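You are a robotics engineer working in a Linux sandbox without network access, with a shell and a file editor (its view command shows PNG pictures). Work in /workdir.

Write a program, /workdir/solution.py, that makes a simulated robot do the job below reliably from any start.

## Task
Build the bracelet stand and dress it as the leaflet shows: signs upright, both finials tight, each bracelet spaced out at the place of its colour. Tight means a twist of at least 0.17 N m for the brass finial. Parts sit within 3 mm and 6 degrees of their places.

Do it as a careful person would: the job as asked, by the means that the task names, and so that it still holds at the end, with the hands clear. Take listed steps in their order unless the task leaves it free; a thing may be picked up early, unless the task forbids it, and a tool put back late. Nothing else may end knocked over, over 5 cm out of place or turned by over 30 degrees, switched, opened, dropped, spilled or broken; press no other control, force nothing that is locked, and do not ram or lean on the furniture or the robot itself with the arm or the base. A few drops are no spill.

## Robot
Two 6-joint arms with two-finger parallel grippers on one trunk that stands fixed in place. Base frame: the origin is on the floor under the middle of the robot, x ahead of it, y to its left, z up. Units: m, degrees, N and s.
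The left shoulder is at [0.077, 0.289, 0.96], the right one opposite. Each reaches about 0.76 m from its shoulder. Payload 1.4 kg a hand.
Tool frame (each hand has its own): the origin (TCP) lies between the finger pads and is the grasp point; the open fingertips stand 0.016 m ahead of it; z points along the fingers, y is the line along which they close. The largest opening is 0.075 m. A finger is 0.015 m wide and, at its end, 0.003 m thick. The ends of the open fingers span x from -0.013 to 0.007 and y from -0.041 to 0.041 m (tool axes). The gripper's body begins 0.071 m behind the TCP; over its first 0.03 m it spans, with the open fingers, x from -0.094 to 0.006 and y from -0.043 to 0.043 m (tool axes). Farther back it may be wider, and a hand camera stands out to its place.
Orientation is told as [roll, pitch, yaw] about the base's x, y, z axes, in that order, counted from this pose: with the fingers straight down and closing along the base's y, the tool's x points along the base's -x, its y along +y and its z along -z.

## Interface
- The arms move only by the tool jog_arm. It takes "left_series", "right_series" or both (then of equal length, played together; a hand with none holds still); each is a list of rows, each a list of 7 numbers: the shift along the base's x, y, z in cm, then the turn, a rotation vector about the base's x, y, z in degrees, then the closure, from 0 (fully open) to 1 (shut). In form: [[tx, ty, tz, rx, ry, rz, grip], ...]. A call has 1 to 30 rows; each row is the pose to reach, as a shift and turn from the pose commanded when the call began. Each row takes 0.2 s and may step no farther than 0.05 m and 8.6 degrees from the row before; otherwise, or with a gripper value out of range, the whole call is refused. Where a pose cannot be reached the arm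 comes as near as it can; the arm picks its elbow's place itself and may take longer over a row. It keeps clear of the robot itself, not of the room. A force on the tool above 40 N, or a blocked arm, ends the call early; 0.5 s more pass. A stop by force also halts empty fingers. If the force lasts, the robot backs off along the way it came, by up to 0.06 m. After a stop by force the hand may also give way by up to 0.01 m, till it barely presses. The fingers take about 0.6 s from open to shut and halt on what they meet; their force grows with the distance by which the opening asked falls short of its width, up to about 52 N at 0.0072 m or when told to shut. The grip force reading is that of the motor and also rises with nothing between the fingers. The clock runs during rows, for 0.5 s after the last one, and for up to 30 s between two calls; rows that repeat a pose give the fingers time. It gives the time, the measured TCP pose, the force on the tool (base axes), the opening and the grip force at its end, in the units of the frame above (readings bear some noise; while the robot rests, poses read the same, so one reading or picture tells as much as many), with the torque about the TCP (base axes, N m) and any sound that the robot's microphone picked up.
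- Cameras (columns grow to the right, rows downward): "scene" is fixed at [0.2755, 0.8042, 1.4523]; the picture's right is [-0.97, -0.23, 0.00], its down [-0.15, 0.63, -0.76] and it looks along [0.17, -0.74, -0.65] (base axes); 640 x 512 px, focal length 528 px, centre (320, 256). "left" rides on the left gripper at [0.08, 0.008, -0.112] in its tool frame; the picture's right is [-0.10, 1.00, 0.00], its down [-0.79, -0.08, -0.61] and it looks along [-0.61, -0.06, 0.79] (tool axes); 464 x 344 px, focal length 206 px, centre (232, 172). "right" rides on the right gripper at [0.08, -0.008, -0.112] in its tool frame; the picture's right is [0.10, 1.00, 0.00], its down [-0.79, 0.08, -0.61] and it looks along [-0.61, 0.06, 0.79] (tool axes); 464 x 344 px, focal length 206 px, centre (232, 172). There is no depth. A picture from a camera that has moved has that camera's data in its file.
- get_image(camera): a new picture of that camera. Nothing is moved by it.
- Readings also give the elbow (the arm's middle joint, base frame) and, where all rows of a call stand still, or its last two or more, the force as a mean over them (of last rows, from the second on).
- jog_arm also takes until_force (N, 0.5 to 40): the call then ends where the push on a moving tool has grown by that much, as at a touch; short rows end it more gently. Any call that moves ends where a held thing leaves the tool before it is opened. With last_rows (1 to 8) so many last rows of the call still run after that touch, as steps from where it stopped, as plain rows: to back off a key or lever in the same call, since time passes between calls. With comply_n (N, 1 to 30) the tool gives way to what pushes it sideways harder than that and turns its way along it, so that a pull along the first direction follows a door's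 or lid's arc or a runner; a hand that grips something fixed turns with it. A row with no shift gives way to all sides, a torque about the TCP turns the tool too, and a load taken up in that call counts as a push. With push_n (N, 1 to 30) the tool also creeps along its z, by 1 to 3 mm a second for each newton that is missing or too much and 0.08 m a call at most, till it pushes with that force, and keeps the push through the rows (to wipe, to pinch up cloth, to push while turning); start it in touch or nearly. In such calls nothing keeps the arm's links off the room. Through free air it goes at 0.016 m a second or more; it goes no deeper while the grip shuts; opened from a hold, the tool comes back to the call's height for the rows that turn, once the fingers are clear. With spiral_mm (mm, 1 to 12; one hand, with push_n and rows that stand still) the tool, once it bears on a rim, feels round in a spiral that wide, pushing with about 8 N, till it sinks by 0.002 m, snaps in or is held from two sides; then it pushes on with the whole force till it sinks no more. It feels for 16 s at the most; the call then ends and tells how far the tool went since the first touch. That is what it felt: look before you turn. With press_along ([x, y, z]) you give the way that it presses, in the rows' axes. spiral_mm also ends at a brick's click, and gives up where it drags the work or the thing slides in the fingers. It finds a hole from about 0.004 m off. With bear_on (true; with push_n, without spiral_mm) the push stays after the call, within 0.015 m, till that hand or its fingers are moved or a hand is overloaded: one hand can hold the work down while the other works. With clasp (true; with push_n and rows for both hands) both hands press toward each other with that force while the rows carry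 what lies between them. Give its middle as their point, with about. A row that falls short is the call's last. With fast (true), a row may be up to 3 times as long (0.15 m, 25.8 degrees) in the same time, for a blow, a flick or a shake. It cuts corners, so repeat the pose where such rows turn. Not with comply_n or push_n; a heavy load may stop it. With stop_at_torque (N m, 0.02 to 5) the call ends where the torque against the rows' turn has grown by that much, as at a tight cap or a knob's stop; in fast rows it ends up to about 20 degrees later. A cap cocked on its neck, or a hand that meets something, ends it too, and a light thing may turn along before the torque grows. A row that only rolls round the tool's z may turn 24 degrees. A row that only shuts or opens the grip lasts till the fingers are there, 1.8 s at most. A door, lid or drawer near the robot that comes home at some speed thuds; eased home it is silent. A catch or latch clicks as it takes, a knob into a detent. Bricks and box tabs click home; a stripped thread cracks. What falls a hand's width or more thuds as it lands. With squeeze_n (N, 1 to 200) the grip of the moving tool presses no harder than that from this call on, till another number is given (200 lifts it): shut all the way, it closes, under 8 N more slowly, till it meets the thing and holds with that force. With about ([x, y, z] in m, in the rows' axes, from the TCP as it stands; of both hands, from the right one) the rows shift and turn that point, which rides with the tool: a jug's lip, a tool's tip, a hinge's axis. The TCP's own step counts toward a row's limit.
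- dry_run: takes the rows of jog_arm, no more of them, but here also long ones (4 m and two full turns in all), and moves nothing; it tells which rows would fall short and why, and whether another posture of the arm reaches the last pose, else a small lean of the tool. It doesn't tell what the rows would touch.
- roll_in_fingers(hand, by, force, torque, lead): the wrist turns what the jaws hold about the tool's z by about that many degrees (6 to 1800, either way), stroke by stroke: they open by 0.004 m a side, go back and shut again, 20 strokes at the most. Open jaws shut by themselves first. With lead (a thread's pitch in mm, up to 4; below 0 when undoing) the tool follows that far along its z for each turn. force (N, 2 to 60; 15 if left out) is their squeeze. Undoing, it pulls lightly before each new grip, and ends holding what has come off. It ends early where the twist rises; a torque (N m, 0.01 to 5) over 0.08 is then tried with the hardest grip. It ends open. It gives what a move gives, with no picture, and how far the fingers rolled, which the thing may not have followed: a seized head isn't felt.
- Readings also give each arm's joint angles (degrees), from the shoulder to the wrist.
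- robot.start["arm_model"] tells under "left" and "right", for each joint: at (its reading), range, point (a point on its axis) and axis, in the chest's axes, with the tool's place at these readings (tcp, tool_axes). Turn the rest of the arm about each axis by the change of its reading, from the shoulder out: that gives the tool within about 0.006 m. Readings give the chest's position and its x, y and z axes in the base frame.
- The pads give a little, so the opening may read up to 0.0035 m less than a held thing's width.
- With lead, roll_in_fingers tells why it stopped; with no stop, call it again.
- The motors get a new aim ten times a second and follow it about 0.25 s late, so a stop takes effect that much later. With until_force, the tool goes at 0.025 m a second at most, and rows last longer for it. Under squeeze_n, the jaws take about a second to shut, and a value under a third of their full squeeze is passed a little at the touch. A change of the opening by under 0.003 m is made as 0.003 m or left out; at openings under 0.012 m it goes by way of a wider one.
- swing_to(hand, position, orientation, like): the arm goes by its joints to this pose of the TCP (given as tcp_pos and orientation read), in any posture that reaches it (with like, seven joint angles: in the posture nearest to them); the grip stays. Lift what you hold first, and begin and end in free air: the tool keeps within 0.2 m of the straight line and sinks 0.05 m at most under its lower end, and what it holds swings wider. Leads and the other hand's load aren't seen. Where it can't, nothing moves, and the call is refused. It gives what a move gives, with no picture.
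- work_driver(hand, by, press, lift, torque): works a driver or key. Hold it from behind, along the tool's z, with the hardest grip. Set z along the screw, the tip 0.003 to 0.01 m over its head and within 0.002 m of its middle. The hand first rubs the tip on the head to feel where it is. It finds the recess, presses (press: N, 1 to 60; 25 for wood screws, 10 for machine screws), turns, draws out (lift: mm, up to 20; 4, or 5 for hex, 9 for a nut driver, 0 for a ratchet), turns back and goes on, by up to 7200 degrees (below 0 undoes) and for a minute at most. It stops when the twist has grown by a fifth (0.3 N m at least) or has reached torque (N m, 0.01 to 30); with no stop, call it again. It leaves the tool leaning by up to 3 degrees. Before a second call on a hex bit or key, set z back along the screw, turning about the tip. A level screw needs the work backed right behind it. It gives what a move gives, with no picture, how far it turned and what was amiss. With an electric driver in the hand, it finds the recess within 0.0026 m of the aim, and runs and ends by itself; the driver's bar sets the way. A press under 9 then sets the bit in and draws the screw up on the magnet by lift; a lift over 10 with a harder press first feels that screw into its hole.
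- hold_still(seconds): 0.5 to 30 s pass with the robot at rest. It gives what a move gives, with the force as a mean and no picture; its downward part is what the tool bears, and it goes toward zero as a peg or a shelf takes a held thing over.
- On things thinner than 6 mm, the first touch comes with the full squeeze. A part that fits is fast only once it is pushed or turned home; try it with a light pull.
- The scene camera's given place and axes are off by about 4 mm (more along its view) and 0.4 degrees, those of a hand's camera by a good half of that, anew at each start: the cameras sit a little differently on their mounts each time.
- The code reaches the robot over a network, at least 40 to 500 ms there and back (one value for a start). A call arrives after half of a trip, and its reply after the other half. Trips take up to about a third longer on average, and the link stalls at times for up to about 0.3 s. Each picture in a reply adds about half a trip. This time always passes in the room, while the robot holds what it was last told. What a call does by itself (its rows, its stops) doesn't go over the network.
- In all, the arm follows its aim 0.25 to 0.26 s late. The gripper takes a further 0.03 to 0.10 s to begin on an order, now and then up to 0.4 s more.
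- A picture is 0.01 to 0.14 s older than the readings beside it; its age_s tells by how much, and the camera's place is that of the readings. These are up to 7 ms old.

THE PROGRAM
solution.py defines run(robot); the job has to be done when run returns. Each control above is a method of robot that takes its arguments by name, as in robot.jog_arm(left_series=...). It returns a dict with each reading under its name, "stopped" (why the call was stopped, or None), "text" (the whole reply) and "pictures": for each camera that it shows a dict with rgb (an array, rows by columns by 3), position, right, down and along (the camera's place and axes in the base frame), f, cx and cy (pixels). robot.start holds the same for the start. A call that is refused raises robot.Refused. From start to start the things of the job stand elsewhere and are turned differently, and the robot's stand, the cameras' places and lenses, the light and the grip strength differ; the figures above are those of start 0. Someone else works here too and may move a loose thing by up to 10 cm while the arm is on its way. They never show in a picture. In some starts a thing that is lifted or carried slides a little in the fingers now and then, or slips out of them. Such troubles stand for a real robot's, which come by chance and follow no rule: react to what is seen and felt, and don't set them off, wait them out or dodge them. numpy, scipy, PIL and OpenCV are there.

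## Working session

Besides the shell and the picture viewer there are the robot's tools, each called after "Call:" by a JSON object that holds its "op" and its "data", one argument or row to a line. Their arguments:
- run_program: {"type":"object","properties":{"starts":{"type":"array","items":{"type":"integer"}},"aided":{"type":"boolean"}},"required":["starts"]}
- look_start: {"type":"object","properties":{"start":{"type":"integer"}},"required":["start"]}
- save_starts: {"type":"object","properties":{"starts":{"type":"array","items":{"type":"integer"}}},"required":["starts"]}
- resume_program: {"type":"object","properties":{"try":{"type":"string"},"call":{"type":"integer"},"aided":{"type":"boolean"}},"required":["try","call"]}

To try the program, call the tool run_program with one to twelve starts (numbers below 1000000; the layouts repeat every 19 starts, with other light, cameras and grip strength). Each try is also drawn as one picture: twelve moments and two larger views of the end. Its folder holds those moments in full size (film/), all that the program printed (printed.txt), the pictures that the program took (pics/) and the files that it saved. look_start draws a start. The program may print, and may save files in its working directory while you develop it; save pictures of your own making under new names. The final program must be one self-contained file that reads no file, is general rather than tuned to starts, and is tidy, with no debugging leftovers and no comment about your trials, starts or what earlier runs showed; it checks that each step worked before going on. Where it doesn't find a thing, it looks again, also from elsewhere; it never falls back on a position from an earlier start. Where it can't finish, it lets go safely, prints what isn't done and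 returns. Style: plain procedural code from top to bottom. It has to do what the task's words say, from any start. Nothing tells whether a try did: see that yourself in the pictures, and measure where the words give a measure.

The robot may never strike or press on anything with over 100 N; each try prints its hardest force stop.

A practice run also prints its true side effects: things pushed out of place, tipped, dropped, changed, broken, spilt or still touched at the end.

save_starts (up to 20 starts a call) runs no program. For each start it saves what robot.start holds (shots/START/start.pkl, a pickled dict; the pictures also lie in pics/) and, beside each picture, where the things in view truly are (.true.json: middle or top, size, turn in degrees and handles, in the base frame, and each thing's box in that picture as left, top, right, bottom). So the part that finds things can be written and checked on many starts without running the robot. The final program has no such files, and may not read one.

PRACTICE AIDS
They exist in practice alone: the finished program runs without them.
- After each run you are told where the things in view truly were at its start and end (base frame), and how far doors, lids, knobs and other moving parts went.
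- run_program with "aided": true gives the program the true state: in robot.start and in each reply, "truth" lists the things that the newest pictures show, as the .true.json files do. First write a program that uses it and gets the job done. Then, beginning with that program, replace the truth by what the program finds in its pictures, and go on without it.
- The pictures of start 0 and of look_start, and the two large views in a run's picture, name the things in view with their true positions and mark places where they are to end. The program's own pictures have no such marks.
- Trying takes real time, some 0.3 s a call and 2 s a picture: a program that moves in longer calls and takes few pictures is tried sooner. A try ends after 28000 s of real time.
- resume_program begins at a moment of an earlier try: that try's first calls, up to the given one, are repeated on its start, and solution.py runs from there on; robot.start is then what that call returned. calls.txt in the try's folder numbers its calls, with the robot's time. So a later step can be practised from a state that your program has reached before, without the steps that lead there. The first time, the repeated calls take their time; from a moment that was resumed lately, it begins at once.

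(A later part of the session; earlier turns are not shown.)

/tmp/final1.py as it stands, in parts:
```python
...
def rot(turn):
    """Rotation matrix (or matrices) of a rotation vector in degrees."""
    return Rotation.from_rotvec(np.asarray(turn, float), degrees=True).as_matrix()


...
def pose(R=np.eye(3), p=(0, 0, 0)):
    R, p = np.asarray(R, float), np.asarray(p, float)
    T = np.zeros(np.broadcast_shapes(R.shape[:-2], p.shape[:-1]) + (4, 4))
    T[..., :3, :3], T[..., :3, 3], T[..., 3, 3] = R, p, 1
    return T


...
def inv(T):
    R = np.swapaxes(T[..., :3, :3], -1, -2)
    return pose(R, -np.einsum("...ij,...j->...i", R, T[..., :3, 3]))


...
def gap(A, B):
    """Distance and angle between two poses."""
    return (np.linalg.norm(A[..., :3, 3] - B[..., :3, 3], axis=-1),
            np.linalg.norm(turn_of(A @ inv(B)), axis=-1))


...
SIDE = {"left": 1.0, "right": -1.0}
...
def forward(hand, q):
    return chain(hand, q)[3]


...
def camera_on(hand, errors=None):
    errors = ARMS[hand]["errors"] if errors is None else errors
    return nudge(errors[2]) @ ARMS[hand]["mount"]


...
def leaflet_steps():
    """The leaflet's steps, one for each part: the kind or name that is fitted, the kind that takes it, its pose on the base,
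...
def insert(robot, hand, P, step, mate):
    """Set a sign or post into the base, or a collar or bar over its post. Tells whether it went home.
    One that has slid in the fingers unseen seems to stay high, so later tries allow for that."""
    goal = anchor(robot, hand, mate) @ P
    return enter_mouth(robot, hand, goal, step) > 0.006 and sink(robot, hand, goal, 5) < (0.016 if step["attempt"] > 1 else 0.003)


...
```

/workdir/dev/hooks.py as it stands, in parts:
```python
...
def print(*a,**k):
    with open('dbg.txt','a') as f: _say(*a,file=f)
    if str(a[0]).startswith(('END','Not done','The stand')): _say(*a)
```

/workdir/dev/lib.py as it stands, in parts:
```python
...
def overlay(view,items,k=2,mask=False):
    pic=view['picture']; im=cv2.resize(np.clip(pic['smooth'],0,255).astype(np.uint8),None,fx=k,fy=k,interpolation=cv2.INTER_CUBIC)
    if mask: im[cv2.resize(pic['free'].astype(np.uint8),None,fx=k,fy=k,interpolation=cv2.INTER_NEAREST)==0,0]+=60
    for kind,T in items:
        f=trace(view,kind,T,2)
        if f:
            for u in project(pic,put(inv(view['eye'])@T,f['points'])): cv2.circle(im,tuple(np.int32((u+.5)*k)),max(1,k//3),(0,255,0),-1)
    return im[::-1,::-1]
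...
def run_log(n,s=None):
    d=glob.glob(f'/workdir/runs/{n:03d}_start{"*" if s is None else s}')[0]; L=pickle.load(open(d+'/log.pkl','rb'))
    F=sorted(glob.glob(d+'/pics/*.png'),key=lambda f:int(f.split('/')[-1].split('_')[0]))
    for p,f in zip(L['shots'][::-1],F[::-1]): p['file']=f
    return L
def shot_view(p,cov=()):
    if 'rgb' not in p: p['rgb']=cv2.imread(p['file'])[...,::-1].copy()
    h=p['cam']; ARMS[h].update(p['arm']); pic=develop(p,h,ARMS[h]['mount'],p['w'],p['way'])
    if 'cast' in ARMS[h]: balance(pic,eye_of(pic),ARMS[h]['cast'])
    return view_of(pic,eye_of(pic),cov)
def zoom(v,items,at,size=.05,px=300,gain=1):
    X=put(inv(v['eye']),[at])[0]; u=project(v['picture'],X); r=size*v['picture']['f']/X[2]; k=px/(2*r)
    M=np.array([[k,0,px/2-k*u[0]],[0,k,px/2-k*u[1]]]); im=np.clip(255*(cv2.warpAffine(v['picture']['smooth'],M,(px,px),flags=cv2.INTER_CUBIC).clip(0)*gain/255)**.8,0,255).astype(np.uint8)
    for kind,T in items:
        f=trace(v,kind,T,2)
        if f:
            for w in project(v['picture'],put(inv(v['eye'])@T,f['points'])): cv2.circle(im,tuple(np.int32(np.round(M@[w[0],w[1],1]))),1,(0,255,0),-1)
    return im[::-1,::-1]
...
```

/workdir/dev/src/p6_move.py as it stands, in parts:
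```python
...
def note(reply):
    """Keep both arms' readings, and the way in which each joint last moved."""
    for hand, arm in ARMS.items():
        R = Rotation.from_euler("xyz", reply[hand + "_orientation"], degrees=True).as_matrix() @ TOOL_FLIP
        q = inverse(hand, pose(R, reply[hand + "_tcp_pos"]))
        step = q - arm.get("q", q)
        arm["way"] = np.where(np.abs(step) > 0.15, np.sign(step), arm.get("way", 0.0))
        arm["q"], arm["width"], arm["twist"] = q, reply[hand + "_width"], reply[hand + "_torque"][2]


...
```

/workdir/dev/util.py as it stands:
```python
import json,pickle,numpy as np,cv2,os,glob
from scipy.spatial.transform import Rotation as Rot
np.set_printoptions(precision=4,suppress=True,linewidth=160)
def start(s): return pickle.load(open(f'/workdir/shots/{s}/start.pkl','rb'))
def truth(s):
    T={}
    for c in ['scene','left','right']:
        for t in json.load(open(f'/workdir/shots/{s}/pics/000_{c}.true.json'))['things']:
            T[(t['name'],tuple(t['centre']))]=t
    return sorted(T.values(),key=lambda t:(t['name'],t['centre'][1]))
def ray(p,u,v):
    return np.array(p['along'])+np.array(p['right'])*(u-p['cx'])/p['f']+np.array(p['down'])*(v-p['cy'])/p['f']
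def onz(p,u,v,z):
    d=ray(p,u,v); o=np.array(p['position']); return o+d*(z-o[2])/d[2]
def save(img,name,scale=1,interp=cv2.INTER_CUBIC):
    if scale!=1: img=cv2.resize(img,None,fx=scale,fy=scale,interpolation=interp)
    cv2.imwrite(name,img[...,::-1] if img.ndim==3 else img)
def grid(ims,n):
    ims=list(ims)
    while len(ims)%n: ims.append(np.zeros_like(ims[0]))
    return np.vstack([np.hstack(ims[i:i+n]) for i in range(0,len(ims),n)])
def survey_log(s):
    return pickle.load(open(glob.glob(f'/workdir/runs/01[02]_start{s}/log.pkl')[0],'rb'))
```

View /tmp/o.png

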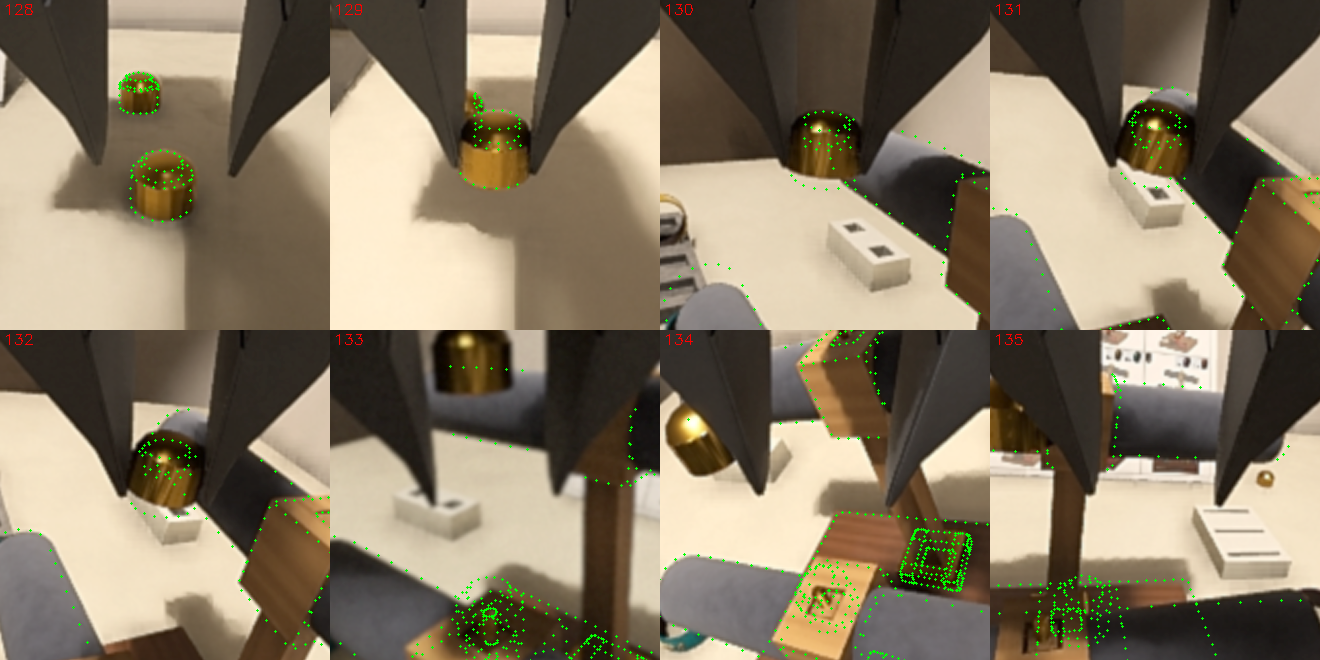

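```bash
cd /workdir/dev; export OMP_NUM_THREADS=1 OPENBLAS_NUM_THREADS=1; cat lib.py; cat hooks.py; cat sh2.py; ls ../runs/066_start122/ ../runs/066_start122/pics | head -40
```

```text
import sys,time; sys.path.insert(0,'/workdir/dev')
from util import *
for _f in sorted(glob.glob('/workdir/dev/src/p*.py')): exec(compile(open(_f).read(),_f,'exec'))
bare=view_of
def overlay(view,items,k=2,mask=False):
    pic=view['picture']; im=cv2.resize(np.clip(pic['smooth'],0,255).astype(np.uint8),None,fx=k,fy=k,interpolation=cv2.INTER_CUBIC)
    if mask: im[cv2.resize(pic['free'].astype(np.uint8),None,fx=k,fy=k,interpolation=cv2.INTER_NEAREST)==0,0]+=60
    for kind,T in items:
        f=trace(view,kind,T,2)
        if f:
            for u in project(pic,put(inv(view['eye'])@T,f['points'])): cv2.circle(im,tuple(np.int32((u+.5)*k)),max(1,k//3),(0,255,0),-1)
    return im[::-1,::-1]
def true_things(s):
    out=[]
    for t in truth(s):
        n=t['name']; c=np.array(t['centre']); y=t['yaw']
        if 'base' in n: out.append(('base',pose(rot([0,0,y+90]),[c[0],c[1],.768])))
        elif 'post' in n: out.append((n.split()[0]+' post',pose(rot([0,0,y+90]),[c[0],c[1],.746])))
        elif 'collar' in n: out.append(('collar',pose(rot([0,0,y]),c)))
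        elif 'velvet' in n: out.append(('bar',pose(rot([0,0,y]),c)))
        elif 'bracelet' in n: out.append(('bracelet',pose(rot([0,0,y])@rot([0,t['tilt'],0]),c)))
    S=sorted([t['centre'] for t in truth(s) if 'sign' in t['name']])
    if len(S)==3: out+=[(k+' sign',pose(p=c)) for k,c in zip(('red','cream','black'),S)]
    return out
def oldcam(h,p,q,way,tau,mount):
    T=forward(h,q+p[:6]+p[17:23]*way+p[23:29]*tau+p[29:35]*np.tanh(tau/.1)); sh=pose(p=shoulder(h))
    return sh@pose(rot([p[9],p[10],0]),p[6:9]/1000)@inv(sh)@T@pose(rot(p[11:14]),p[14:17]/1000)@mount
def true_views(s):
    CAL=pickle.load(open('/tmp/cal.pkl','rb')); OUT=pickle.load(open('/tmp/sight.pkl','rb')); L,M=survey_log(s); V=[]
    for h in SIDE:
        o=OUT[s,h]; W=[]
        for x in o['S']:
            p=L[x['i']]; pic=develop(p,h,o['mount'],p['w'],p['way']); W.append(bare(pic,oldcam(h,CAL[s,h],x['q'],x['way'],x['tau'],o['mount'])))
        t=np.vstack([table_pixels(v['picture'],v['eye']) for v in W]); t=t[t[:,2]>np.percentile(t[:,2],45)]; cast=np.median(t,0)
        for v in W: balance(v['picture'],v['eye'],cast)
        V+=W
    return V
def more_things(s):
    T=true_things(s); d=dict(T)
    T.append(('holder',pose(p=np.r_[(d['short post'][:2,3]+d['tall post'][:2,3])/2,.753]))); T.append(('rack',pose(p=np.r_[d["cream sign"][:2,3],.752])))
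    return T
def crop(v,items,at,size=.09,k=6):
    X=put(inv(v['eye']),[at])[0]; u=project(v['picture'],X); r=int(size*206/X[2]); 
    if not in_sight(v['picture'],X,u)[0]: return None
    im=overlay(v,items,k)[::-1,::-1]; return cv2.resize(cv2.getRectSubPix(np.ascontiguousarray(im),(2*r*k,2*r*k),tuple((u+.5)*k)),(460,460),interpolation=cv2.INTER_AREA)[::-1,::-1]
def load_survey(s):
    L,M=survey_log(s); P=[]
    for h in SIDE:
        fit_mount(h,[develop(p,h,CAMERA_MOUNT[h],p['w'],p['way']) for p in L if p['cam']==h and p['w']>.07])
        P+=[develop(p,h,ARMS[h]['mount'],p['w'],p['way']) for p in L if p['cam']==h]
    return P
def cal_views(s):
    """views by the program's own calibration, and the pose that takes truth into that frame"""
    P=load_survey(s)
    if not os.path.exists(f'/tmp/c{s}.pkl'):
        B=calibrate(P); pickle.dump((B,{h:dict(ARMS[h]) for h in SIDE}),open(f'/tmp/c{s}.pkl','wb'))
    B,A=pickle.load(open(f'/tmp/c{s}.pkl','rb'))
    for h in SIDE: ARMS[h].update(A[h]); fit_cast(h,[p for p in P if p['hand']==h])
    return [view_of(p,eye_of(p),[('trunk',np.eye(4))]) for p in P],B,B@inv(dict(true_things(s))['base'])
LAST=[]
def dbg(*a): LAST[:]=a
def run_log(n,s=None):
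    d=glob.glob(f'/workdir/runs/{n:03d}_start{"*" if s is None else s}')[0]; L=pickle.load(open(d+'/log.pkl','rb'))
    F=sorted(glob.glob(d+'/pics/*.png'),key=lambda f:int(f.split('/')[-1].split('_')[0]))
    for p,f in zip(L['shots'][::-1],F[::-1]): p['file']=f
    return L
def shot_view(p,cov=()):
    if 'rgb' not in p: p['rgb']=cv2.imread(p['file'])[...,::-1].copy()
    h=p['cam']; ARMS[h].update(p['arm']); pic=develop(p,h,ARMS[h]['mount'],p['w'],p['way'])
    if 'cast' in ARMS[h]: balance(pic,eye_of(pic),ARMS[h]['cast'])
    return view_of(pic,eye_of(pic),cov)
def zoom(v,items,at,size=.05,px=300,gain=1):
    X=put(inv(v['eye']),[at])[0]; u=project(v['picture'],X); r=size*v['picture']['f']/X[2]; k=px/(2*r)
    M=np.array([[k,0,px/2-k*u[0]],[0,k,px/2-k*u[1]]]); im=np.clip(255*(cv2.warpAffine(v['picture']['smooth'],M,(px,px),flags=cv2.INTER_CUBIC).clip(0)*gain/255)**.8,0,255).astype(np.uint8)
    for kind,T in items:
        f=trace(v,kind,T,2)
        if f:
            for w in project(v['picture'],put(inv(v['eye'])@T,f['points'])): cv2.circle(im,tuple(np.int32(np.round(M@[w[0],w[1],1]))),1,(0,255,0),-1)
    return im[::-1,::-1]
def load_run(n,s,count=None):
    L=run_log(n,s); P=[]
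    for h in SIDE: ARMS[h].update([p for p in L['shots'] if p['cam']==h][-1]['arm'])
    for p in L['shots'][:count]:
        p=dict(p,rgb=cv2.imread(p['file'])[...,::-1].copy()); h=p['cam']; P.append(develop(p,h,ARMS[h]['mount'],p['w'],p['way'])); balance(P[-1],eye_of(P[-1]),ARMS[h]['cast'])
    return L,P
def report(s,things=None,least=0):
    things=things or THINGS; W=things['base']['pose']@inv(dict(true_things(s))['base']); o=''
    for n,t in things.items():
        c=[gap(t['pose'],W@T)[0]*1000 for k,T in more_things(s) if k==t['kind']]
        if n not in('trunk','base','unknown') and (not c or min(c)>least): o+='%s(%d,%d,%d)%s '%(n.replace('bracelet','b'),*t['pose'][:3,3]*1000,'e%.0f'%min(c) if c else '')
    print(s,o)
import copy
def world(s):
    st=copy.deepcopy(pickle.load(open('/workdir/dev/worlds.pkl','rb'))[s][2]); THINGS.clear(); THINGS.update(st['things']); TABLE[:]=st['table']
    for h in SIDE: ARMS[h].clear(); ARMS[h].update(st['arms'][h])
COL={'teal':(0,150,150),'blue':(0,0,255),'purple':(150,0,200),'red':(255,0,0),'orange':(255,140,0),'yellow':(220,200,0),'green':(0,180,0),'white':(150,150,150)}
def draw(k=330,label=''):
    im=np.full((int(.8*k),int(1.4*k),3),255,np.uint8); f=lambda p:(int((.7-p[1])*k),int((.9-p[0])*k))
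    cv2.rectangle(im,f(TABLE[0]),f(TABLE[1]),(200,200,200))
    for n,t in THINGS.items():
        for p in put(t['pose'],SHAPES[t['kind']]['edges'][:,:3]): cv2.circle(im,f(p),0,COL.get(n.split()[0],(0,0,0)),-1)
    cv2.putText(im,label,(3,14),0,.5,(0,0,0)); return im
_world=world
def world(s):
    _world(s)
    for n,t in THINGS.items():
        t['tried']=[]; t['missed']=[]
        if t['kind'] in HANDLING: set_down(t)
def off(A,B): return np.r_[(A-B)[:3,3]*1000,turn_of(A@inv(B))]

# ---- dev hooks
import pickle,time as _time,traceback
np.set_printoptions(precision=2,suppress=True,linewidth=200)
def wrap(angle, period=360.0): return (angle + period / 2) % period - period / 2
LOG={'shots':[],'calls':[],'marks':[]}; TRUTH={}
def spy(robot):
    class Spy:
        Refused=robot.Refused; start=robot.start
        def get_image(self,camera):
            r=robot.get_image(camera=camera); p=dict(r['pictures'][camera]); p['cam']=camera; del p['rgb']
            if camera in ARMS:
                a=ARMS[camera]; p.update(w=a['width'],way=np.copy(a['way']),held=a.get('held'),hold=a.get('hold'),things={n:dict(t) for n,t in THINGS.items()},arm={k:a[k] for k in('errors','mount','cast') if k in a})
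            p['truth']=r.get('truth'); p['call']=len(LOG['calls']); TRUTH['now']=r.get('truth'); [TRUTH.update(base=pose(rot([0,0,t['yaw']+90]),t['centre'][:2]+[.768])) for t in r.get('truth') or [] if 'base' in t['name']]; LOG['shots'].append(p); LOG['calls'].append(('pic',camera)); return r
        def __getattr__(self,n):
            def f(**k):
                r=getattr(robot,n)(**k); LOG['calls'].append((n,{a:b for a,b in k.items() if 'series' not in a},{a:b for a,b in r.items() if a not in('pictures','truth')},k.get('left_series',k.get('right_series')),{h:np.copy(ARMS[h].get('aim')) for h in SIDE})); TRUTH['reply']=r; return r
            return f
    return Spy()
def dump():
    pickle.dump(LOG,open('log.pkl','wb'))
def begin(robot):
    for arm in ARMS.values(): arm.update(grip=0.0,held=None)
    note(robot.start)
    for hand in SIDE: swing(robot,hand,posture(hand,*SURVEY[0]))
def err(hand,T):
    D=tool_of(hand); return np.r_[(D-T)[:3,3]*1000,turn_of(D@inv(T))]
import copy; cv2.setNumThreads(1)
def state():
    return copy.deepcopy({'things':THINGS,'table':TABLE,'arms':ARMS})
def mark(name):
    LOG['marks'].append((name,len(LOG['calls']),state()))
def restore(st,robot):
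    THINGS.clear(); THINGS.update(st['things']); TABLE[:]=st['table']
    for h in SIDE: ARMS[h].clear(); ARMS[h].update(st['arms'][h])
    for t in THINGS.values(): t.setdefault('tried',[]); t.setdefault('missed',[])
    note(robot.start) if 'left_tcp_pos' in robot.start else None

def resume(robot,s=None,file=None):
    st=pickle.load(open(file,'rb')) if file else pickle.load(open('/workdir/dev/worlds.pkl','rb'))[s][2]
    restore(st,robot)
def wrench(hand):
    r=TRUTH['reply']; return np.r_[r[hand+'_wrist_force'],r[hand+'_torque']]
def off(A,B): return np.r_[(A-B)[:3,3]*1000,turn_of(A@inv(B))]
def fmt(x):
    if isinstance(x,np.ndarray): return '['+' '.join(('%.1f' if np.abs(x).max(initial=0)>1 or x.size>3 else '%.3f')%v for v in x.ravel())+']'
    return '%.4g'%x if isinstance(x,(float,np.floating)) else str(x)
def true_miss(step):
    ts=TRUTH.get('now') or []
    B=TRUTH.get('base')
    if not ts or B is None: return
    key={'bar':'velvet'}.get(step['family'],step['family']); want=step['place'][:3,3]+UP*({'short post':.063,'tall post':.106}.get(step['part'],0))
    c=[(put(inv(B),[t['centre']])[0]-want,t) for t in ts if key in t['name']]
    if c:
        d,t=min(c,key=lambda e:np.linalg.norm(e[0])); print('  TRUE',step['part'],fmt(d*1000),'yaw %.0f tilt %s'%(wrap(t['yaw']-yaw_of(B),90),t['tilt']))
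def dbg(*a):
    if a[0]=='TRUE': true_miss(a[1])
    elif a[0]=='FOUND': true_found(a[1])
    elif a[0]=='MARK': LOG['marks'].append((a[1],len(LOG['calls']),state(),copy.deepcopy(a[2:]))); print('@',len(LOG['marks'])-1,a[1],'call',len(LOG['calls']),'shot',len(LOG['shots']),'cpu',round(_time.process_time()),flush=True)
    else: print(' ',*map(fmt,a))
def tr(robot,h,*keys):
    for t in robot.get_image(camera=h).get('truth') or []:
        if any(k in t['name'] for k in keys) and np.hypot(*(np.array(t['centre'])-THINGS['base']['pose'][:3,3])[:2])<.17: print('   T',t['name'],t['centre'],t['yaw'],t['tilt'])
def flatten():
    for n,t in THINGS.items():
        if t['kind'] in('collar','finial') and t['state']=='loose': t['pose'][2,3]=TABLE_Z+RESTS[t['kind']]['upright'][0][2,3]
def from_mark(robot):
    st=pickle.load(open('/tmp/mark.pkl','rb')); restore(st[2],robot); return st[3] if len(st)>3 else None

def true_found(name):
    t=THINGS[name]; m=middle_of(t['kind'],t['pose']); key={'bar':'velvet'}.get(t['kind'],t['kind'].split()[-1]); B=TRUTH.get('base')
    W=THINGS['base']['pose']@inv(B) if B is not None and name!='base' else np.eye(4)
    c=[(put(W,[x['centre']])[0]-m,x) for x in TRUTH.get('now') or [] if key in x['name']]
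    o='  FOUND %s %s %s axes x %s z %s'%(name,t['rest'],fmt(m),fmt(t['pose'][:3,0]),fmt(t['pose'][:3,2]))
    if c: d,x=min(c,key=lambda e:np.linalg.norm(e[0])); o+=' TRUE off %s yaw %s tilt %s'%(fmt(d*1000),x['yaw'],x['tilt'])
    print(o,flush=True)
def skip_look(robot):
    """state after look_round for starts 0-18, recognised by the arms' first readings"""
    ids=pickle.load(open('/workdir/dev/ids.pkl','rb')); me=np.r_[robot.start['left_tcp_pos'],robot.start['right_tcp_pos']]
    s=min(ids,key=lambda s:np.abs(ids[s]-me).max()); assert np.abs(ids[s]-me).max()<.002
    begin(robot); now={h:{k:ARMS[h][k] for k in('q','way','width','aim','grip','held','twist')} for h in SIDE}
    st=copy.deepcopy(pickle.load(open('/workdir/dev/worlds.pkl','rb'))[s][2]); THINGS.clear(); THINGS.update(st['things']); TABLE[:]=st['table']
    for h in SIDE: ARMS[h].update(st['arms'][h]); ARMS[h].update(now[h])
    for t in THINGS.values():
        t.update(tried=[],missed=[])
        if t['kind'] in HANDLING: set_down(t)
    return s
def inject(chance,seed,most=1):
    """drop what is carried, now and then"""
    global travel
    plain,rng,count=travel,np.random.default_rng(seed),{}
    def travel(robot,hand,goal):
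        global follow
        name=ARMS[hand]['held']
        if not name or np.abs(goal-ARMS[hand]['q']).max()<10 or count.get(name,0)>=most or rng.random()>chance: return plain(robot,hand,goal)
        count[name]=count.get(name,0)+1; real=follow
        follow=lambda robot,hand,postures: real(robot,hand,postures[:max(2,int(len(postures)*rng.uniform(.1,.95)))])
        try: plain(robot,hand,goal)
        finally: follow=real
        grip(robot,hand,ARMS[hand]['width']+.01); grip(robot,hand,0.); raise RuntimeError('INJECTED drop of '+name)
_say=print
def print(*a,**k):
    with open('dbg.txt','a') as f: _say(*a,file=f)
    if str(a[0]).startswith(('END','Not done','The stand')): _say(*a)
"""sh2.py RUN:START "name" idx : zoom on a named thing with its place drawn"""
from lib import *
L=run_log(*map(int,sys.argv[1].split(':'))); ims=[]; name=sys.argv[2]
step=[s for s in leaflet_steps() if s['part']==name][0]
for i in eval(sys.argv[3]):
    p=L['shots'][i]; v=shot_view(p); P=p['things']['base']['pose']@step['place']
    im=np.ascontiguousarray(zoom(v,[('bracelet',P)],P[:3,3],.07,330)); cv2.putText(im,str(i),(3,14),0,.5,(255,0,0)); ims.append(im)
save(grid(ims,4),'/tmp/o.png')
../runs/066_start122/:
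calls.txt
dbg.txt
film
film.png
log.pkl
pics
printed.txt
solution.py

../runs/066_start122/pics:
000_left.json
000_left.png
000_right.json
000_right.png
000_scene.json
000_scene.png
007_left.json
007_left.png
010_left.json
010_left.png
014_left.json
014_left.png
018_left.json
018_left.png
021_left.json
021_left.png
023_left.json
023_left.png
026_left.json
026_left.png
028_left.json
028_left.png
031_left.json
031_left.png
033_left.json
033_left.png
036_left.json
036_left.png
038_left.json
```

```bash
cd /workdir/dev; export OMP_NUM_THREADS=1 OPENBLAS_NUM_THREADS=1; rm -f /tmp/o.png; cat > /tmp/a.py <<'E'
import sys; sys.path.insert(0,'/workdir/dev')
from lib import *
L=run_log(66,122); ims=[]
for i in range(130,136):
    p=L['shots'][i]; v=shot_view(p); h=p['cam']; T=v['eye']@inv(camera_on(h))
    items=[(t['kind'],T@p['hold'] if t['state']=='held' else t['pose']) for n,t in p['things'].items() if n not in('trunk','leaflet') and (t['state']=='held' or gap(t['pose'],T)[0]<.2)]
    im=np.ascontiguousarray(overlay(v,items,1)); cv2.putText(im,str(i)+h,(3,14),0,.5,(255,0,0)); ims.append(im)
save(grid(ims,3),'/tmp/o.png')
for k in range(465,494):
    c=L['calls'][k]
    if c[0]=='pic': print(k,c); continue
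    r=c[2]; 
    for h in SIDE:
        if k in(465,) or True:
            pass
    h='right' if k<486 else 'left'
    print(k,c[0],len(c[3]) if c[3] else '',h,np.round(r[h+'_tcp_pos'],3),np.round(r[h+'_orientation']),np.round(r[h+'_wrist_force'],1),r[h+'_width'],r['stopped'],[r[x] for x in r if 'sound' in x or 'heard' in x])
st=L['marks'][24][2]
for n,t in st['things'].items():
    if t['state'] in('placed','held') or n=='base': print(n,t['state'],np.round(t['pose'][:3,3],3))
print(L['marks'][24][3])
E
python /tmp/a.py
```

```text
465 jog_arm 9 right [ 0.601 -0.311  0.788] [  1. -26. -11.] [ 1.3  0.6 -1.4] 0.0238 None []
466 ('pic', 'right')
467 jog_arm 18 right [ 0.342 -0.021  1.072] [  3. -27.  56.] [ 0.5  0.3 -4.3] 0.0238 None []
468 jog_arm 18 right [0.355 0.009 0.961] [  3. -40.  57.] [-6.6 -6.6 15.7] 0.0238 None []
469 ('pic', 'right')
470 jog_arm 16 right [0.359 0.011 0.959] [  3. -41.  57.] [-5.7 -6.7 18.8] 0.0238 None []
471 jog_arm 25 right [0.36  0.013 0.959] [-12. -30.  61.] [-2.7 -4.3 20.5] 0.0258 None []
472 jog_arm 9 right [0.361 0.014 0.954] [-13. -30.  62.] [-4.9 -5.3 22.5] 0.026 None []
473 jog_arm 9 right [0.365 0.009 0.954] [-13. -31.  62.] [-8.4 -5.9 20.3] 0.026 None []
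474 jog_arm 3 right [0.362 0.008 0.961] [-12. -31.  62.] [-3.8 -3.4  1.5] 0.026 None []
475 ('pic', 'right')
476 jog_arm 8 right [0.354 0.003 0.964] [-10. -29.  61.] [-1.   0.9 -2.1] 0.0258 None []
477 ('pic', 'right')
478 jog_arm 9 right [0.358 0.006 0.962] [-11. -30.  61.] [1.5 1.2 6.1] 0.0258 None []
479 jog_arm 3 right [0.357 0.006 0.962] [-11. -30.  61.] [-0.6  0.   1.3] 0.0258 None []
480 jog_arm 3 right [0.358 0.006 0.962] [-11. -30.  61.] [-0.9  0.7 -0.2] 0.0417 None []
481 jog_arm 11 right [ 0.349 -0.012  1.03 ] [-11. -30.  61.] [ 1.   1.7 -0.1] 0.0417 None []
482 jog_arm 17 right [ 0.275 -0.482  1.046] [ -2. -15. -31.] [ 5.3 -3.6  3.5] 0.0417 None []
483 jog_arm 16 right [ 0.169 -0.519  1.051] [  0. -10. -56.] [ 0.7 -0.4 -0.3] 0.0417 None []
484 jog_arm 3 right [ 0.169 -0.519  1.051] [ -0. -10. -56.] [0.5 0.1 0.2] 0.0417 None []
485 jog_arm 20 right [ 0.169 -0.519  1.051] [ -0. -10. -56.] [-0.4  1.2 -0.5] 0.0417 None []
486 jog_arm 20 left [ 0.34  -0.009  0.93 ] [ -1. -34.  46.] [ 2.2 -3.2  1.1] 0.0398 None []
487 ('pic', 'left')
488 jog_arm 13 left [ 0.335 -0.009  0.899] [ -2. -34.  46.] [ 3.2 -3.8  5.1] 0.0398 None []
489 jog_arm 5 left [ 0.337 -0.009  0.899] [ -2. -34.  46.] [ 1.6 -3.2  4.7] 0.0398 None []
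490 jog_arm 3 left [ 0.336 -0.009  0.898] [ -2. -34.  46.] [ 1.7 -5.6  4.3] 0.0179 None []
491 jog_arm 3 left [ 0.336 -0.009  0.897] [ -2. -34.  46.] [ 1.8 -3.9  2.4] 0.0398 None []
492 jog_arm 9 left [ 0.336 -0.008  0.937] [ -2. -34.  46.] [ 1.3 -3.4  1.4] 0.0398 None []
493 jog_arm 20 left [0.301 0.441 1.034] [ 6. -9. 54.] [6.5 2.9 3.7] 0.0398 None []
base loose [ 0.374 -0.003  0.768]
tall post placed [ 0.44  -0.003  0.746]
short post placed [ 0.344 -0.003  0.746]
bar 1 placed [ 0.44  -0.003  0.925]
bar 2 placed [ 0.344 -0.003  0.84 ]
red sign placed [ 0.289 -0.068  0.773]
cream sign placed [0.288 0.06  0.773]
black sign placed [ 0.288 -0.004  0.773]
collar 1 placed [ 0.344 -0.003  0.772]
collar 2 placed [ 0.44  -0.003  0.772]
finial 1 held [ 0.618 -0.307  0.751]
('right', array([[ 0.4949, -0.8689,  0.    ,  0.3444],
       [ 0.8689,  0.4949,  0.    , -0.0034],
       [ 0.    ,  0.    ,  1.    ,  0.874 ],
       [ 0.    ,  0.    ,  0.    ,  1.    ]]))
```

View /tmp/o.png

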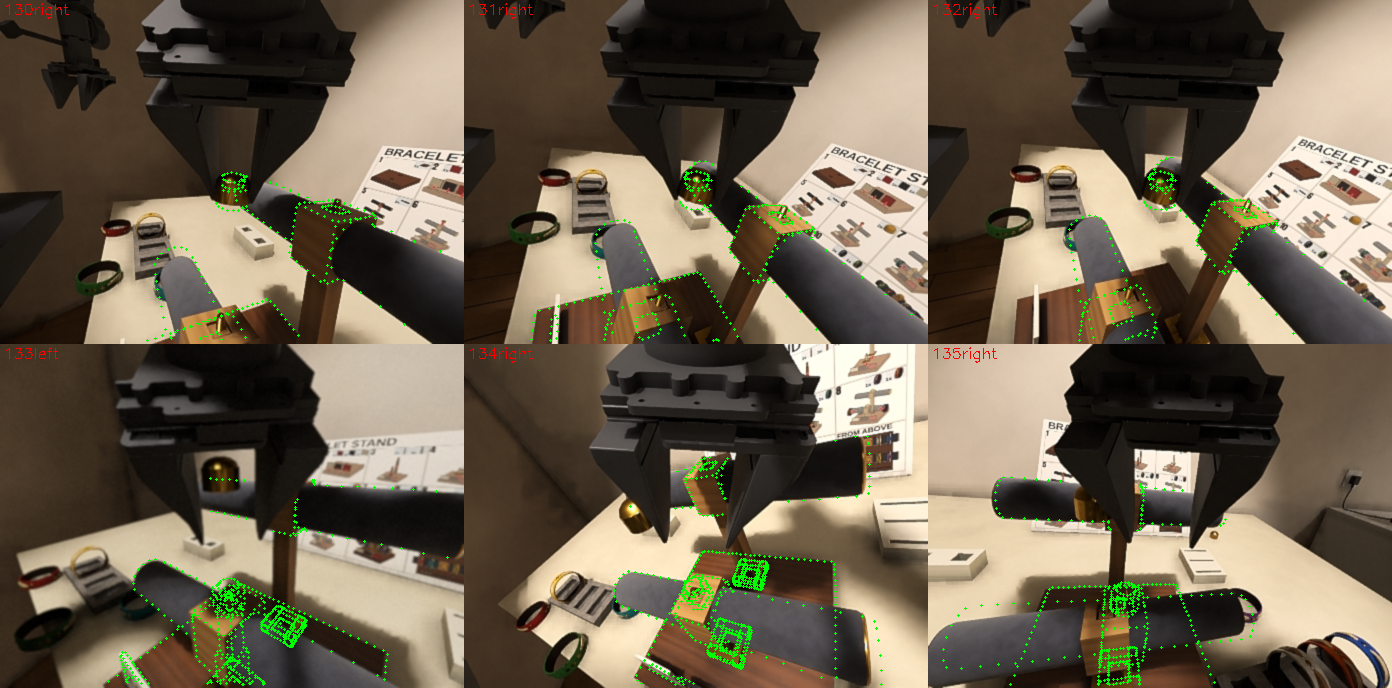

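```bash
cd /workdir/dev; export OMP_NUM_THREADS=1 OPENBLAS_NUM_THREADS=1; rm -f /tmp/o.png; cat > /tmp/a.py <<'E'
import sys; sys.path.insert(0,'/workdir/dev')
from lib import *
L=run_log(66,122); ims=[]
for i in range(133,145):
    p=L['shots'][i]; v=shot_view(p); h=p['cam']
    im=np.ascontiguousarray(zoom(v,[('finial',pose(p=[.362,.008,.952]))][:0],[.375,.008,.93],.09,330)); cv2.putText(im,str(i)+h,(3,14),0,.5,(255,0,0)); ims.append(im)
save(grid(ims,4),'/tmp/o.png')
E
python /tmp/a.py; sed -n 266,330p ../runs/066_start122/dbg.txt | cut -c1-200; cat ../runs/066_start122/printed.txt | tail -40 | cut -c1-300
```

```text
@ 25 step finial call 493 shot 134 cpu 101
  stayed finial 1 [0.9 -0.5 -0.1 -0.0 0.0 0.0] 0.127
     fits upright 0.51 leaning 0.50 upright 0.50 leaning 0.48
  candidate finial 1 0.4772 upright [0.390 -0.051 0.778] -> 0.5053 upright [0.390 -0.051 0.778]
  FOUND finial 1 upright [0.390 -0.051 0.778] axes x [1.000 -0.015 -0.000] z [0.000 0.000 1.000]
  take finial 2 ('right', 8) [0.721 -0.300 0.751] tool z [0.766 -0.005 -0.643]
  seen [-0.8 0.5 -0.1 -0.0 -0.0 -0.0] 0.5824
  seen [0.0 -1.8 0.1 0.0 -0.0 -0.0] 0.5066
  at [-1.3 0.6 -1.5 -0.0 0.3 -0.1]
  width 0.0241 0.024
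  hold [0.0 0.0 0.0 0.0 -0.0 0.0] 0.4467 0.4467 0.0241
@ 26 hover finial call 521 shot 143 cpu 113
  hold [0.0 0.0 0.0 0.0 0.0 0.0] 0.1975 0.1975 0.0238
  base [0.0 0.0 0.0 0.0 0.0 0.0] 0.3725 48
  mate [1.7 -1.3 0.1 0.2 -0.4 -0.4] 0.4056
  ways [1.4 1.4 2.0 1.5]
  catch [1.000 -1.000] [4.1 0.2 4.8]
     .. [7.9 -3.1 4.0] [10.0 9.3 0.6]
     .. [-3.3 6.6 -0.9] [11.1 10.3 0.1]
     .. [-11.7 15.8 -5.1] [13.0 1.4 0.2]
  hold [0.1 0.0 3.9 0.0 0.0 0.0] 0.2276 0.1798 0.0238
  base [1.3 1.1 0.7 0.0 -0.1 -0.1] 0.7414 55
  mate [2.0 -0.2 0.2 0.4 -0.2 -1.4] 0.4984
  pull [-2.0 -1.3 7.4 -0.6 0.9 0.0] 0.5004 0.2647
@ 27 hover finial call 534 shot 146 cpu 114
  hold [-0.0 0.0 0.0 -0.0 0.0 0.0] 0.1199 0.1199 0.0238
  base [1.1 2.0 0.9 0.1 -0.1 0.1] 0.8269 49
  mate [0.9 2.7 0.6 0.0 -0.1 -0.6] 0.6464
  ways [1.4 1.3 1.9 1.4]
  catch [1.000 1.000] [-2.5 0.8 -0.0]
     .. [-0.7 -0.3 -3.7] [-11.0 11.4 -0.5]
     .. [-17.1 -11.6 -9.2] [-11.4 13.2 -1.2]
  hold [0.0 0.0 0.0 0.0 0.0 0.0] 0.183 0.183 0.0238
  base [1.1 1.7 0.5 0.1 -0.1 0.0] 0.8472 69
  mate [-1.0 2.3 0.5 -0.2 -0.5 -0.5] 0.5918
  pull [-3.2 -2.4 7.2 -0.8 0.9 -0.0] 0.6059 0.1699
@ 28 hover finial call 546 shot 149 cpu 115
  hold [-0.0 0.0 0.0 -0.0 0.0 -0.0] 0.1076 0.1076 0.0238
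  base [0.9 1.7 1.1 0.1 -0.1 0.1] 0.78 47
  mate [1.0 2.0 0.8 -0.1 -0.4 -0.4] 0.6675
  ways [1.3 1.3 1.9 1.4]
  catch [-1.000 -1.000] [-4.6 -1.0 -0.1]
     .. [-5.8 1.9 -9.2] [11.8 -10.0 -0.3]
     .. [1.7 6.6 -8.8] [11.8 -10.0 -0.9]
     .. [-0.1 8.9 -6.7] [12.0 1.3 -0.5]
     .. [-4.1 6.0 -7.7] [1.0 1.2 -0.0]
  sunk [-1.9 -1.7 1.7 -0.1 0.2 0.1]
  hold [-0.0 0.0 0.0 0.0 0.0 0.0] 0.2394 0.2394 0.0238
  base [0.9 1.6 1.0 0.2 0.0 -0.1] 0.6182 52
  mate [1.8 1.6 1.2 0.2 -0.0 -0.6] 0.2362
  pull [-2.8 -3.3 6.6 -0.8 1.0 -0.1] 0.622 0.1134
@ 29 step finial call 560 shot 152 cpu 115
@ 30 hover finial call 561 shot 152 cpu 115
  hold [-0.0 0.0 0.0 0.0 0.0 0.0] 0.1145 0.1145 0.0238
  base [0.0 0.0 0.0 0.0 0.0 0.0] 0 2
  mate [0.4 1.4 0.8 -0.1 -0.1 -0.4] 0.6758
  ways [1.2 1.1 1.3 1.2]
  catch [1.000 -1.000] [-1.9 -2.3 -1.4]
     .. [-0.7 -2.9 -9.0] [10.9 11.9 0.1]
     .. [-13.7 10.9 -9.5] [11.1 12.6 -0.4]
     .. [-17.3 16.3 -9.3] [12.2 1.9 0.4]
  hold [-0.0 0.0 0.0 0.0 0.0 0.0] 0.2683 0.2683 0.0238
  base [0.3 1.5 0.9 0.1 -0.1 0.2] 0.6364 8
  mate [-0.2 1.8 1.0 0.1 -0.1 0.3] 0.162
  pull [-1.9 -2.0 5.7 -0.5 0.9 -0.1] 0.6065 0.2383
Not done: finial, finial, yellow bracelet, teal bracelet, purple bracelet, orange bracelet, white bracelet, red bracelet, blue bracelet, green bracelet
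END calls 1102 cpu 258
```

View /tmp/o.png

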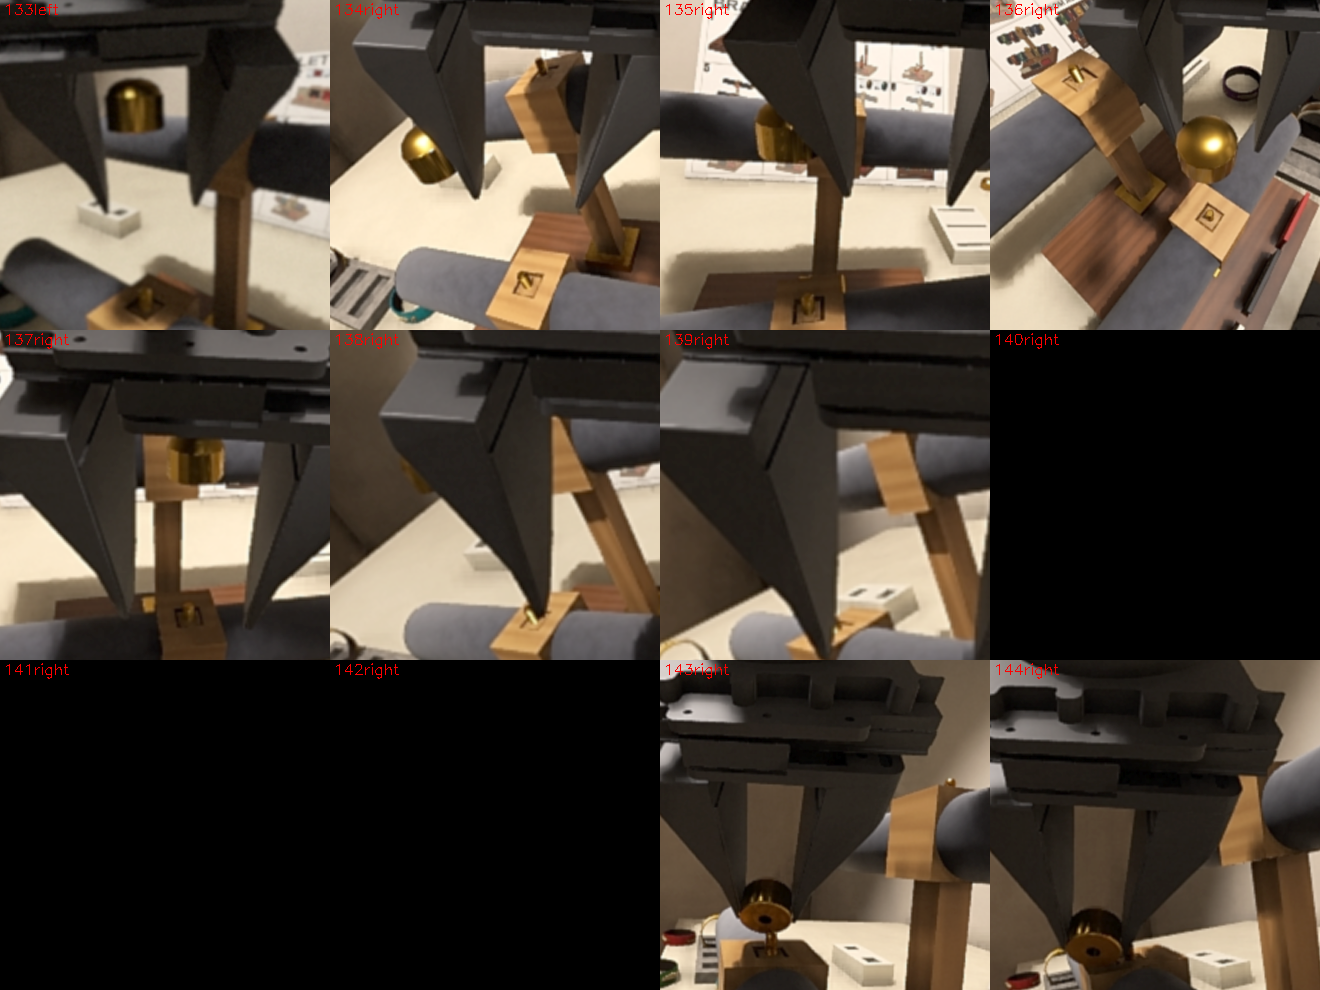

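```bash
cd /workdir/dev; export OMP_NUM_THREADS=1 OPENBLAS_NUM_THREADS=1; cat > /tmp/a.py <<'E'
import sys; sys.path.insert(0,'/workdir/dev')
from lib import *
L=run_log(66,122)
p=L['shots'][130]; shot_view(p); h='right'; hold=p['hold']
print([ (s['part'],s['post'],s['depth'],np.round(s['place'][:3,3],4)) for s in leaflet_steps() if s['family']=='finial'])
for k in (467,468):
    c=L['calls'][k]; aim=c[4][h]; S=forward(h,aim)
    for r in c[3]:
        T=pose(rot(np.array(r[3:6]))@S[:3,:3],S[:3,3]+np.array(r[:3])/100)
        P=T@hold; print(k,np.round(P[:3,3],3),np.round(np.degrees(np.arccos(P[2,2])),1))
print(L['calls'][468][2]['text'][:900])
E
python /tmp/a.py
for d in ../runs/06[3-6]_start*; do echo -n "$(basename $d): "; awk '/take finial/{printf "[%s%s %s] ", $2,$3,$6 $7} /hover finial/{printf "H "} /  pull/{printf "pull(%s) ", $4} /tighten/{printf "T "}' $d/dbg.txt | cut -c1-200; echo; done
```

```text
[('finial', 'short post', 0.01, array([-0.03 ,  0.   ,  0.106])), ('finial', 'tall post', 0.01, array([0.066, 0.   , 0.191]))]
467 [ 0.614 -0.29   0.817] 2.5
467 [ 0.611 -0.272  0.83 ] 2.5
467 [ 0.607 -0.254  0.843] 2.6
467 [ 0.599 -0.23   0.861] 2.6
467 [ 0.589 -0.206  0.879] 2.7
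467 [ 0.576 -0.18   0.9  ] 2.7
467 [ 0.561 -0.155  0.92 ] 2.8
467 [ 0.543 -0.131  0.94 ] 2.8
467 [ 0.523 -0.108  0.96 ] 2.8
467 [ 0.503 -0.089  0.978] 2.8
467 [ 0.481 -0.071  0.996] 2.8
467 [ 0.46  -0.057  1.011] 2.8
467 [ 0.438 -0.045  1.026] 2.8
467 [ 0.42  -0.037  1.038] 2.8
467 [ 0.401 -0.029  1.05 ] 2.8
467 [ 0.371 -0.02   1.067] 2.8
467 [ 0.351 -0.016  1.078] 2.8
467 [ 0.339 -0.014  1.084] 2.8
468 [ 0.335 -0.013  1.086] 2.8
468 [ 0.336 -0.011  1.078] 2.9
468 [ 0.338 -0.009  1.073] 2.9
468 [ 0.34  -0.005  1.059] 3.7
468 [ 0.344 -0.001  1.038] 3.7
468 [0.347 0.002 1.014] 3.7
468 [0.348 0.003 0.989] 3.7
468 [0.347 0.003 0.966] 3.7
468 [0.345 0.001 0.944] 3.7
468 [ 0.343 -0.001  0.927] 3.7
468 [ 0.34  -0.003  0.914] 3.7
468 [ 0.338 -0.005  0.905] 3.7
468 [ 0.337 -0.006  0.9  ] 3.7
468 [ 0.336 -0.006  0.898] 3.7
468 [ 0.336 -0.006  0.898] 3.7
468 [ 0.336 -0.006  0.898] 3.7
468 [ 0.336 -0.006  0.898] 3.7
468 [ 0.342 -0.011  0.893] 3.4
time_s: 1191.2
left_tcp_pos: [0.1697, 0.5209, 1.0507]
left_orientation: [0.2, -10.1, 55.0]
left_wrist_force: [1.1, 0.2, -0.2]
left_torque: [0.01, 0.03, 0.02]
left_width: 0.0616
left_grasp_force: 0.0
left_joint angles: [-62.9, -3.1, 0.0, 90.5, 82.6, 88.8, -7.8]
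left_elbow: [0.0631, 0.3051, 1.2241]
right_tcp_pos: [0.3553, 0.0088, 0.9609]
right_orientation: [2.6, -39.9, 56.9]
right_wrist_force: [-6.6, -6.6, 15.7]
right_torque: [0.18, 0.31, -0.06]
right_width: 0.0238
right_grasp_force: 53.4
right_joint angles: [42.9, 9.5, 0.0, 104.8, 27.1, 78.5, -10.9]
right_elbow: [0.1069, -0.257, 1.22]
right joints allow a turn about the tool's z of: [130.0, -110.0]
chest position: [-0.0002, -0.0003, 0.96]
chest axes: [[1.0, 0.0, 0.0003], [0.0, 1.0, 0.0002], [-0.0003, -0.0002, 1.0]]
063_start100: [finial1 [0.478-0.446] H pull(8.5) [finial2 [0.610-0.274] H T [finial1 [0.494-0.350] H T 

063_start101: [finial1 [0.594-0.298] H pull(7.7) [finial2 [0.610-0.229] H T [finial1 [0.479-0.225] H T 

063_start102: [finial2 [0.382-0.305] H T [finial1 [0.353-0.456] H T 

063_start103: [finial2 [0.618-0.308] H pull(7.3) H T [finial1 [0.721-0.301] H T 

063_start104: [finial2 [0.382-0.397] H T [finial1 [0.328-0.510] H T 

063_start105: [finial1 [0.541-0.426] H T [finial2 [0.509-0.551] H T 

063_start106: [finial1 [0.561-0.230] H pull(7.8) [finial2 [0.619-0.214] H T [finial1 [0.459-0.350] H T T 

064_start107: [finial2 [0.549-0.357] H pull(7.6) [finial1 [0.582-0.259] H T [finial2 [0.418-0.475] H T 

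064_start108: [finial1 [0.552-0.295] H pull(7.5) [finial2 [0.702-0.258] H T [finial1 [0.567-0.225] H T 

064_start109: [finial1 [0.501-0.380] H T [finial2 [0.305-0.515] H T T T 

064_start110: [finial1 [0.480-0.428] H pull(9.2) [finial2 [0.423-0.396] H T [finial1 [0.498-0.300] H T 

064_start111: [finial2 [0.515-0.289] H T [finial1 [0.440-0.399] H T 

064_start112: [finial1 [0.619-0.349] H T [finial2 [0.682-0.412] H T 

064_start113: [finial1 [0.553-0.379] H T [finial2 [0.620-0.332] H T 

065_start114: [finial1 [0.523-0.439] H pull(9.0) [finial2 [0.729-0.309] H T [finial1 [0.495-0.325] H T 

065_start115: [finial1 [0.581-0.417] H pull(8.5) H T [finial2 [0.617-0.314] H T 

065_start116: [finial1 [0.621-0.319] H T [finial2 [0.670-0.396] H T 

065_start117: [finial2 [0.562-0.254] H T [finial1 [0.474-0.341] H T 

065_start118: [finial1 [0.462-0.271] H T [finial2 [0.556-0.438] H T 

065_start119: [finial2 [0.478-0.445] H pull(9.4) [finial1 [0.610-0.273] H T [finial2 [0.575-0.253] [finial2 [0.470-0.448] H T 

065_start120: [finial1 [0.594-0.299] H pull(8.5) [finial2 [0.611-0.229] H T [finial1 [0.452-0.275] H T 

066_start121: [finial2 [0.381-0.304] H T [finial1 [0.352-0.455] H T 

066_start122: [finial1 [0.618-0.307] H pull(1.8) T [finial2 [0.721-0.300] H pull(7.4) H pull(7.2) H pull(6.6) H pull(5.7) H pull(5.6) H pull(5.7) H pull(7.4) H pull(5.1) H pull(5.9) H pull(6.5) H pull(4.3) H pull(4

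066_start123: [finial2 [0.380-0.397] H T [finial1 [0.326-0.509] H T 

066_start124: [finial1 [0.541-0.426] H T [finial2 [0.510-0.550] H T 

066_start125: [finial2 [0.559-0.230] H pull(7.7) [finial1 [0.618-0.214] H T T [finial2 [0.534-0.299] [finial2 [0.532-0.208] [finial2 [0.459-0.275] H T 

066_start126: [finial1 [0.550-0.357] H pull(7.1) [finial2 [0.583-0.258] H T [finial1 [0.520-0.350] H T 

066_start127: [finial1 [0.551-0.294] H pull(8.5) [finial2 [0.701-0.257] H T [finial1 [0.592-0.348] H T 
```

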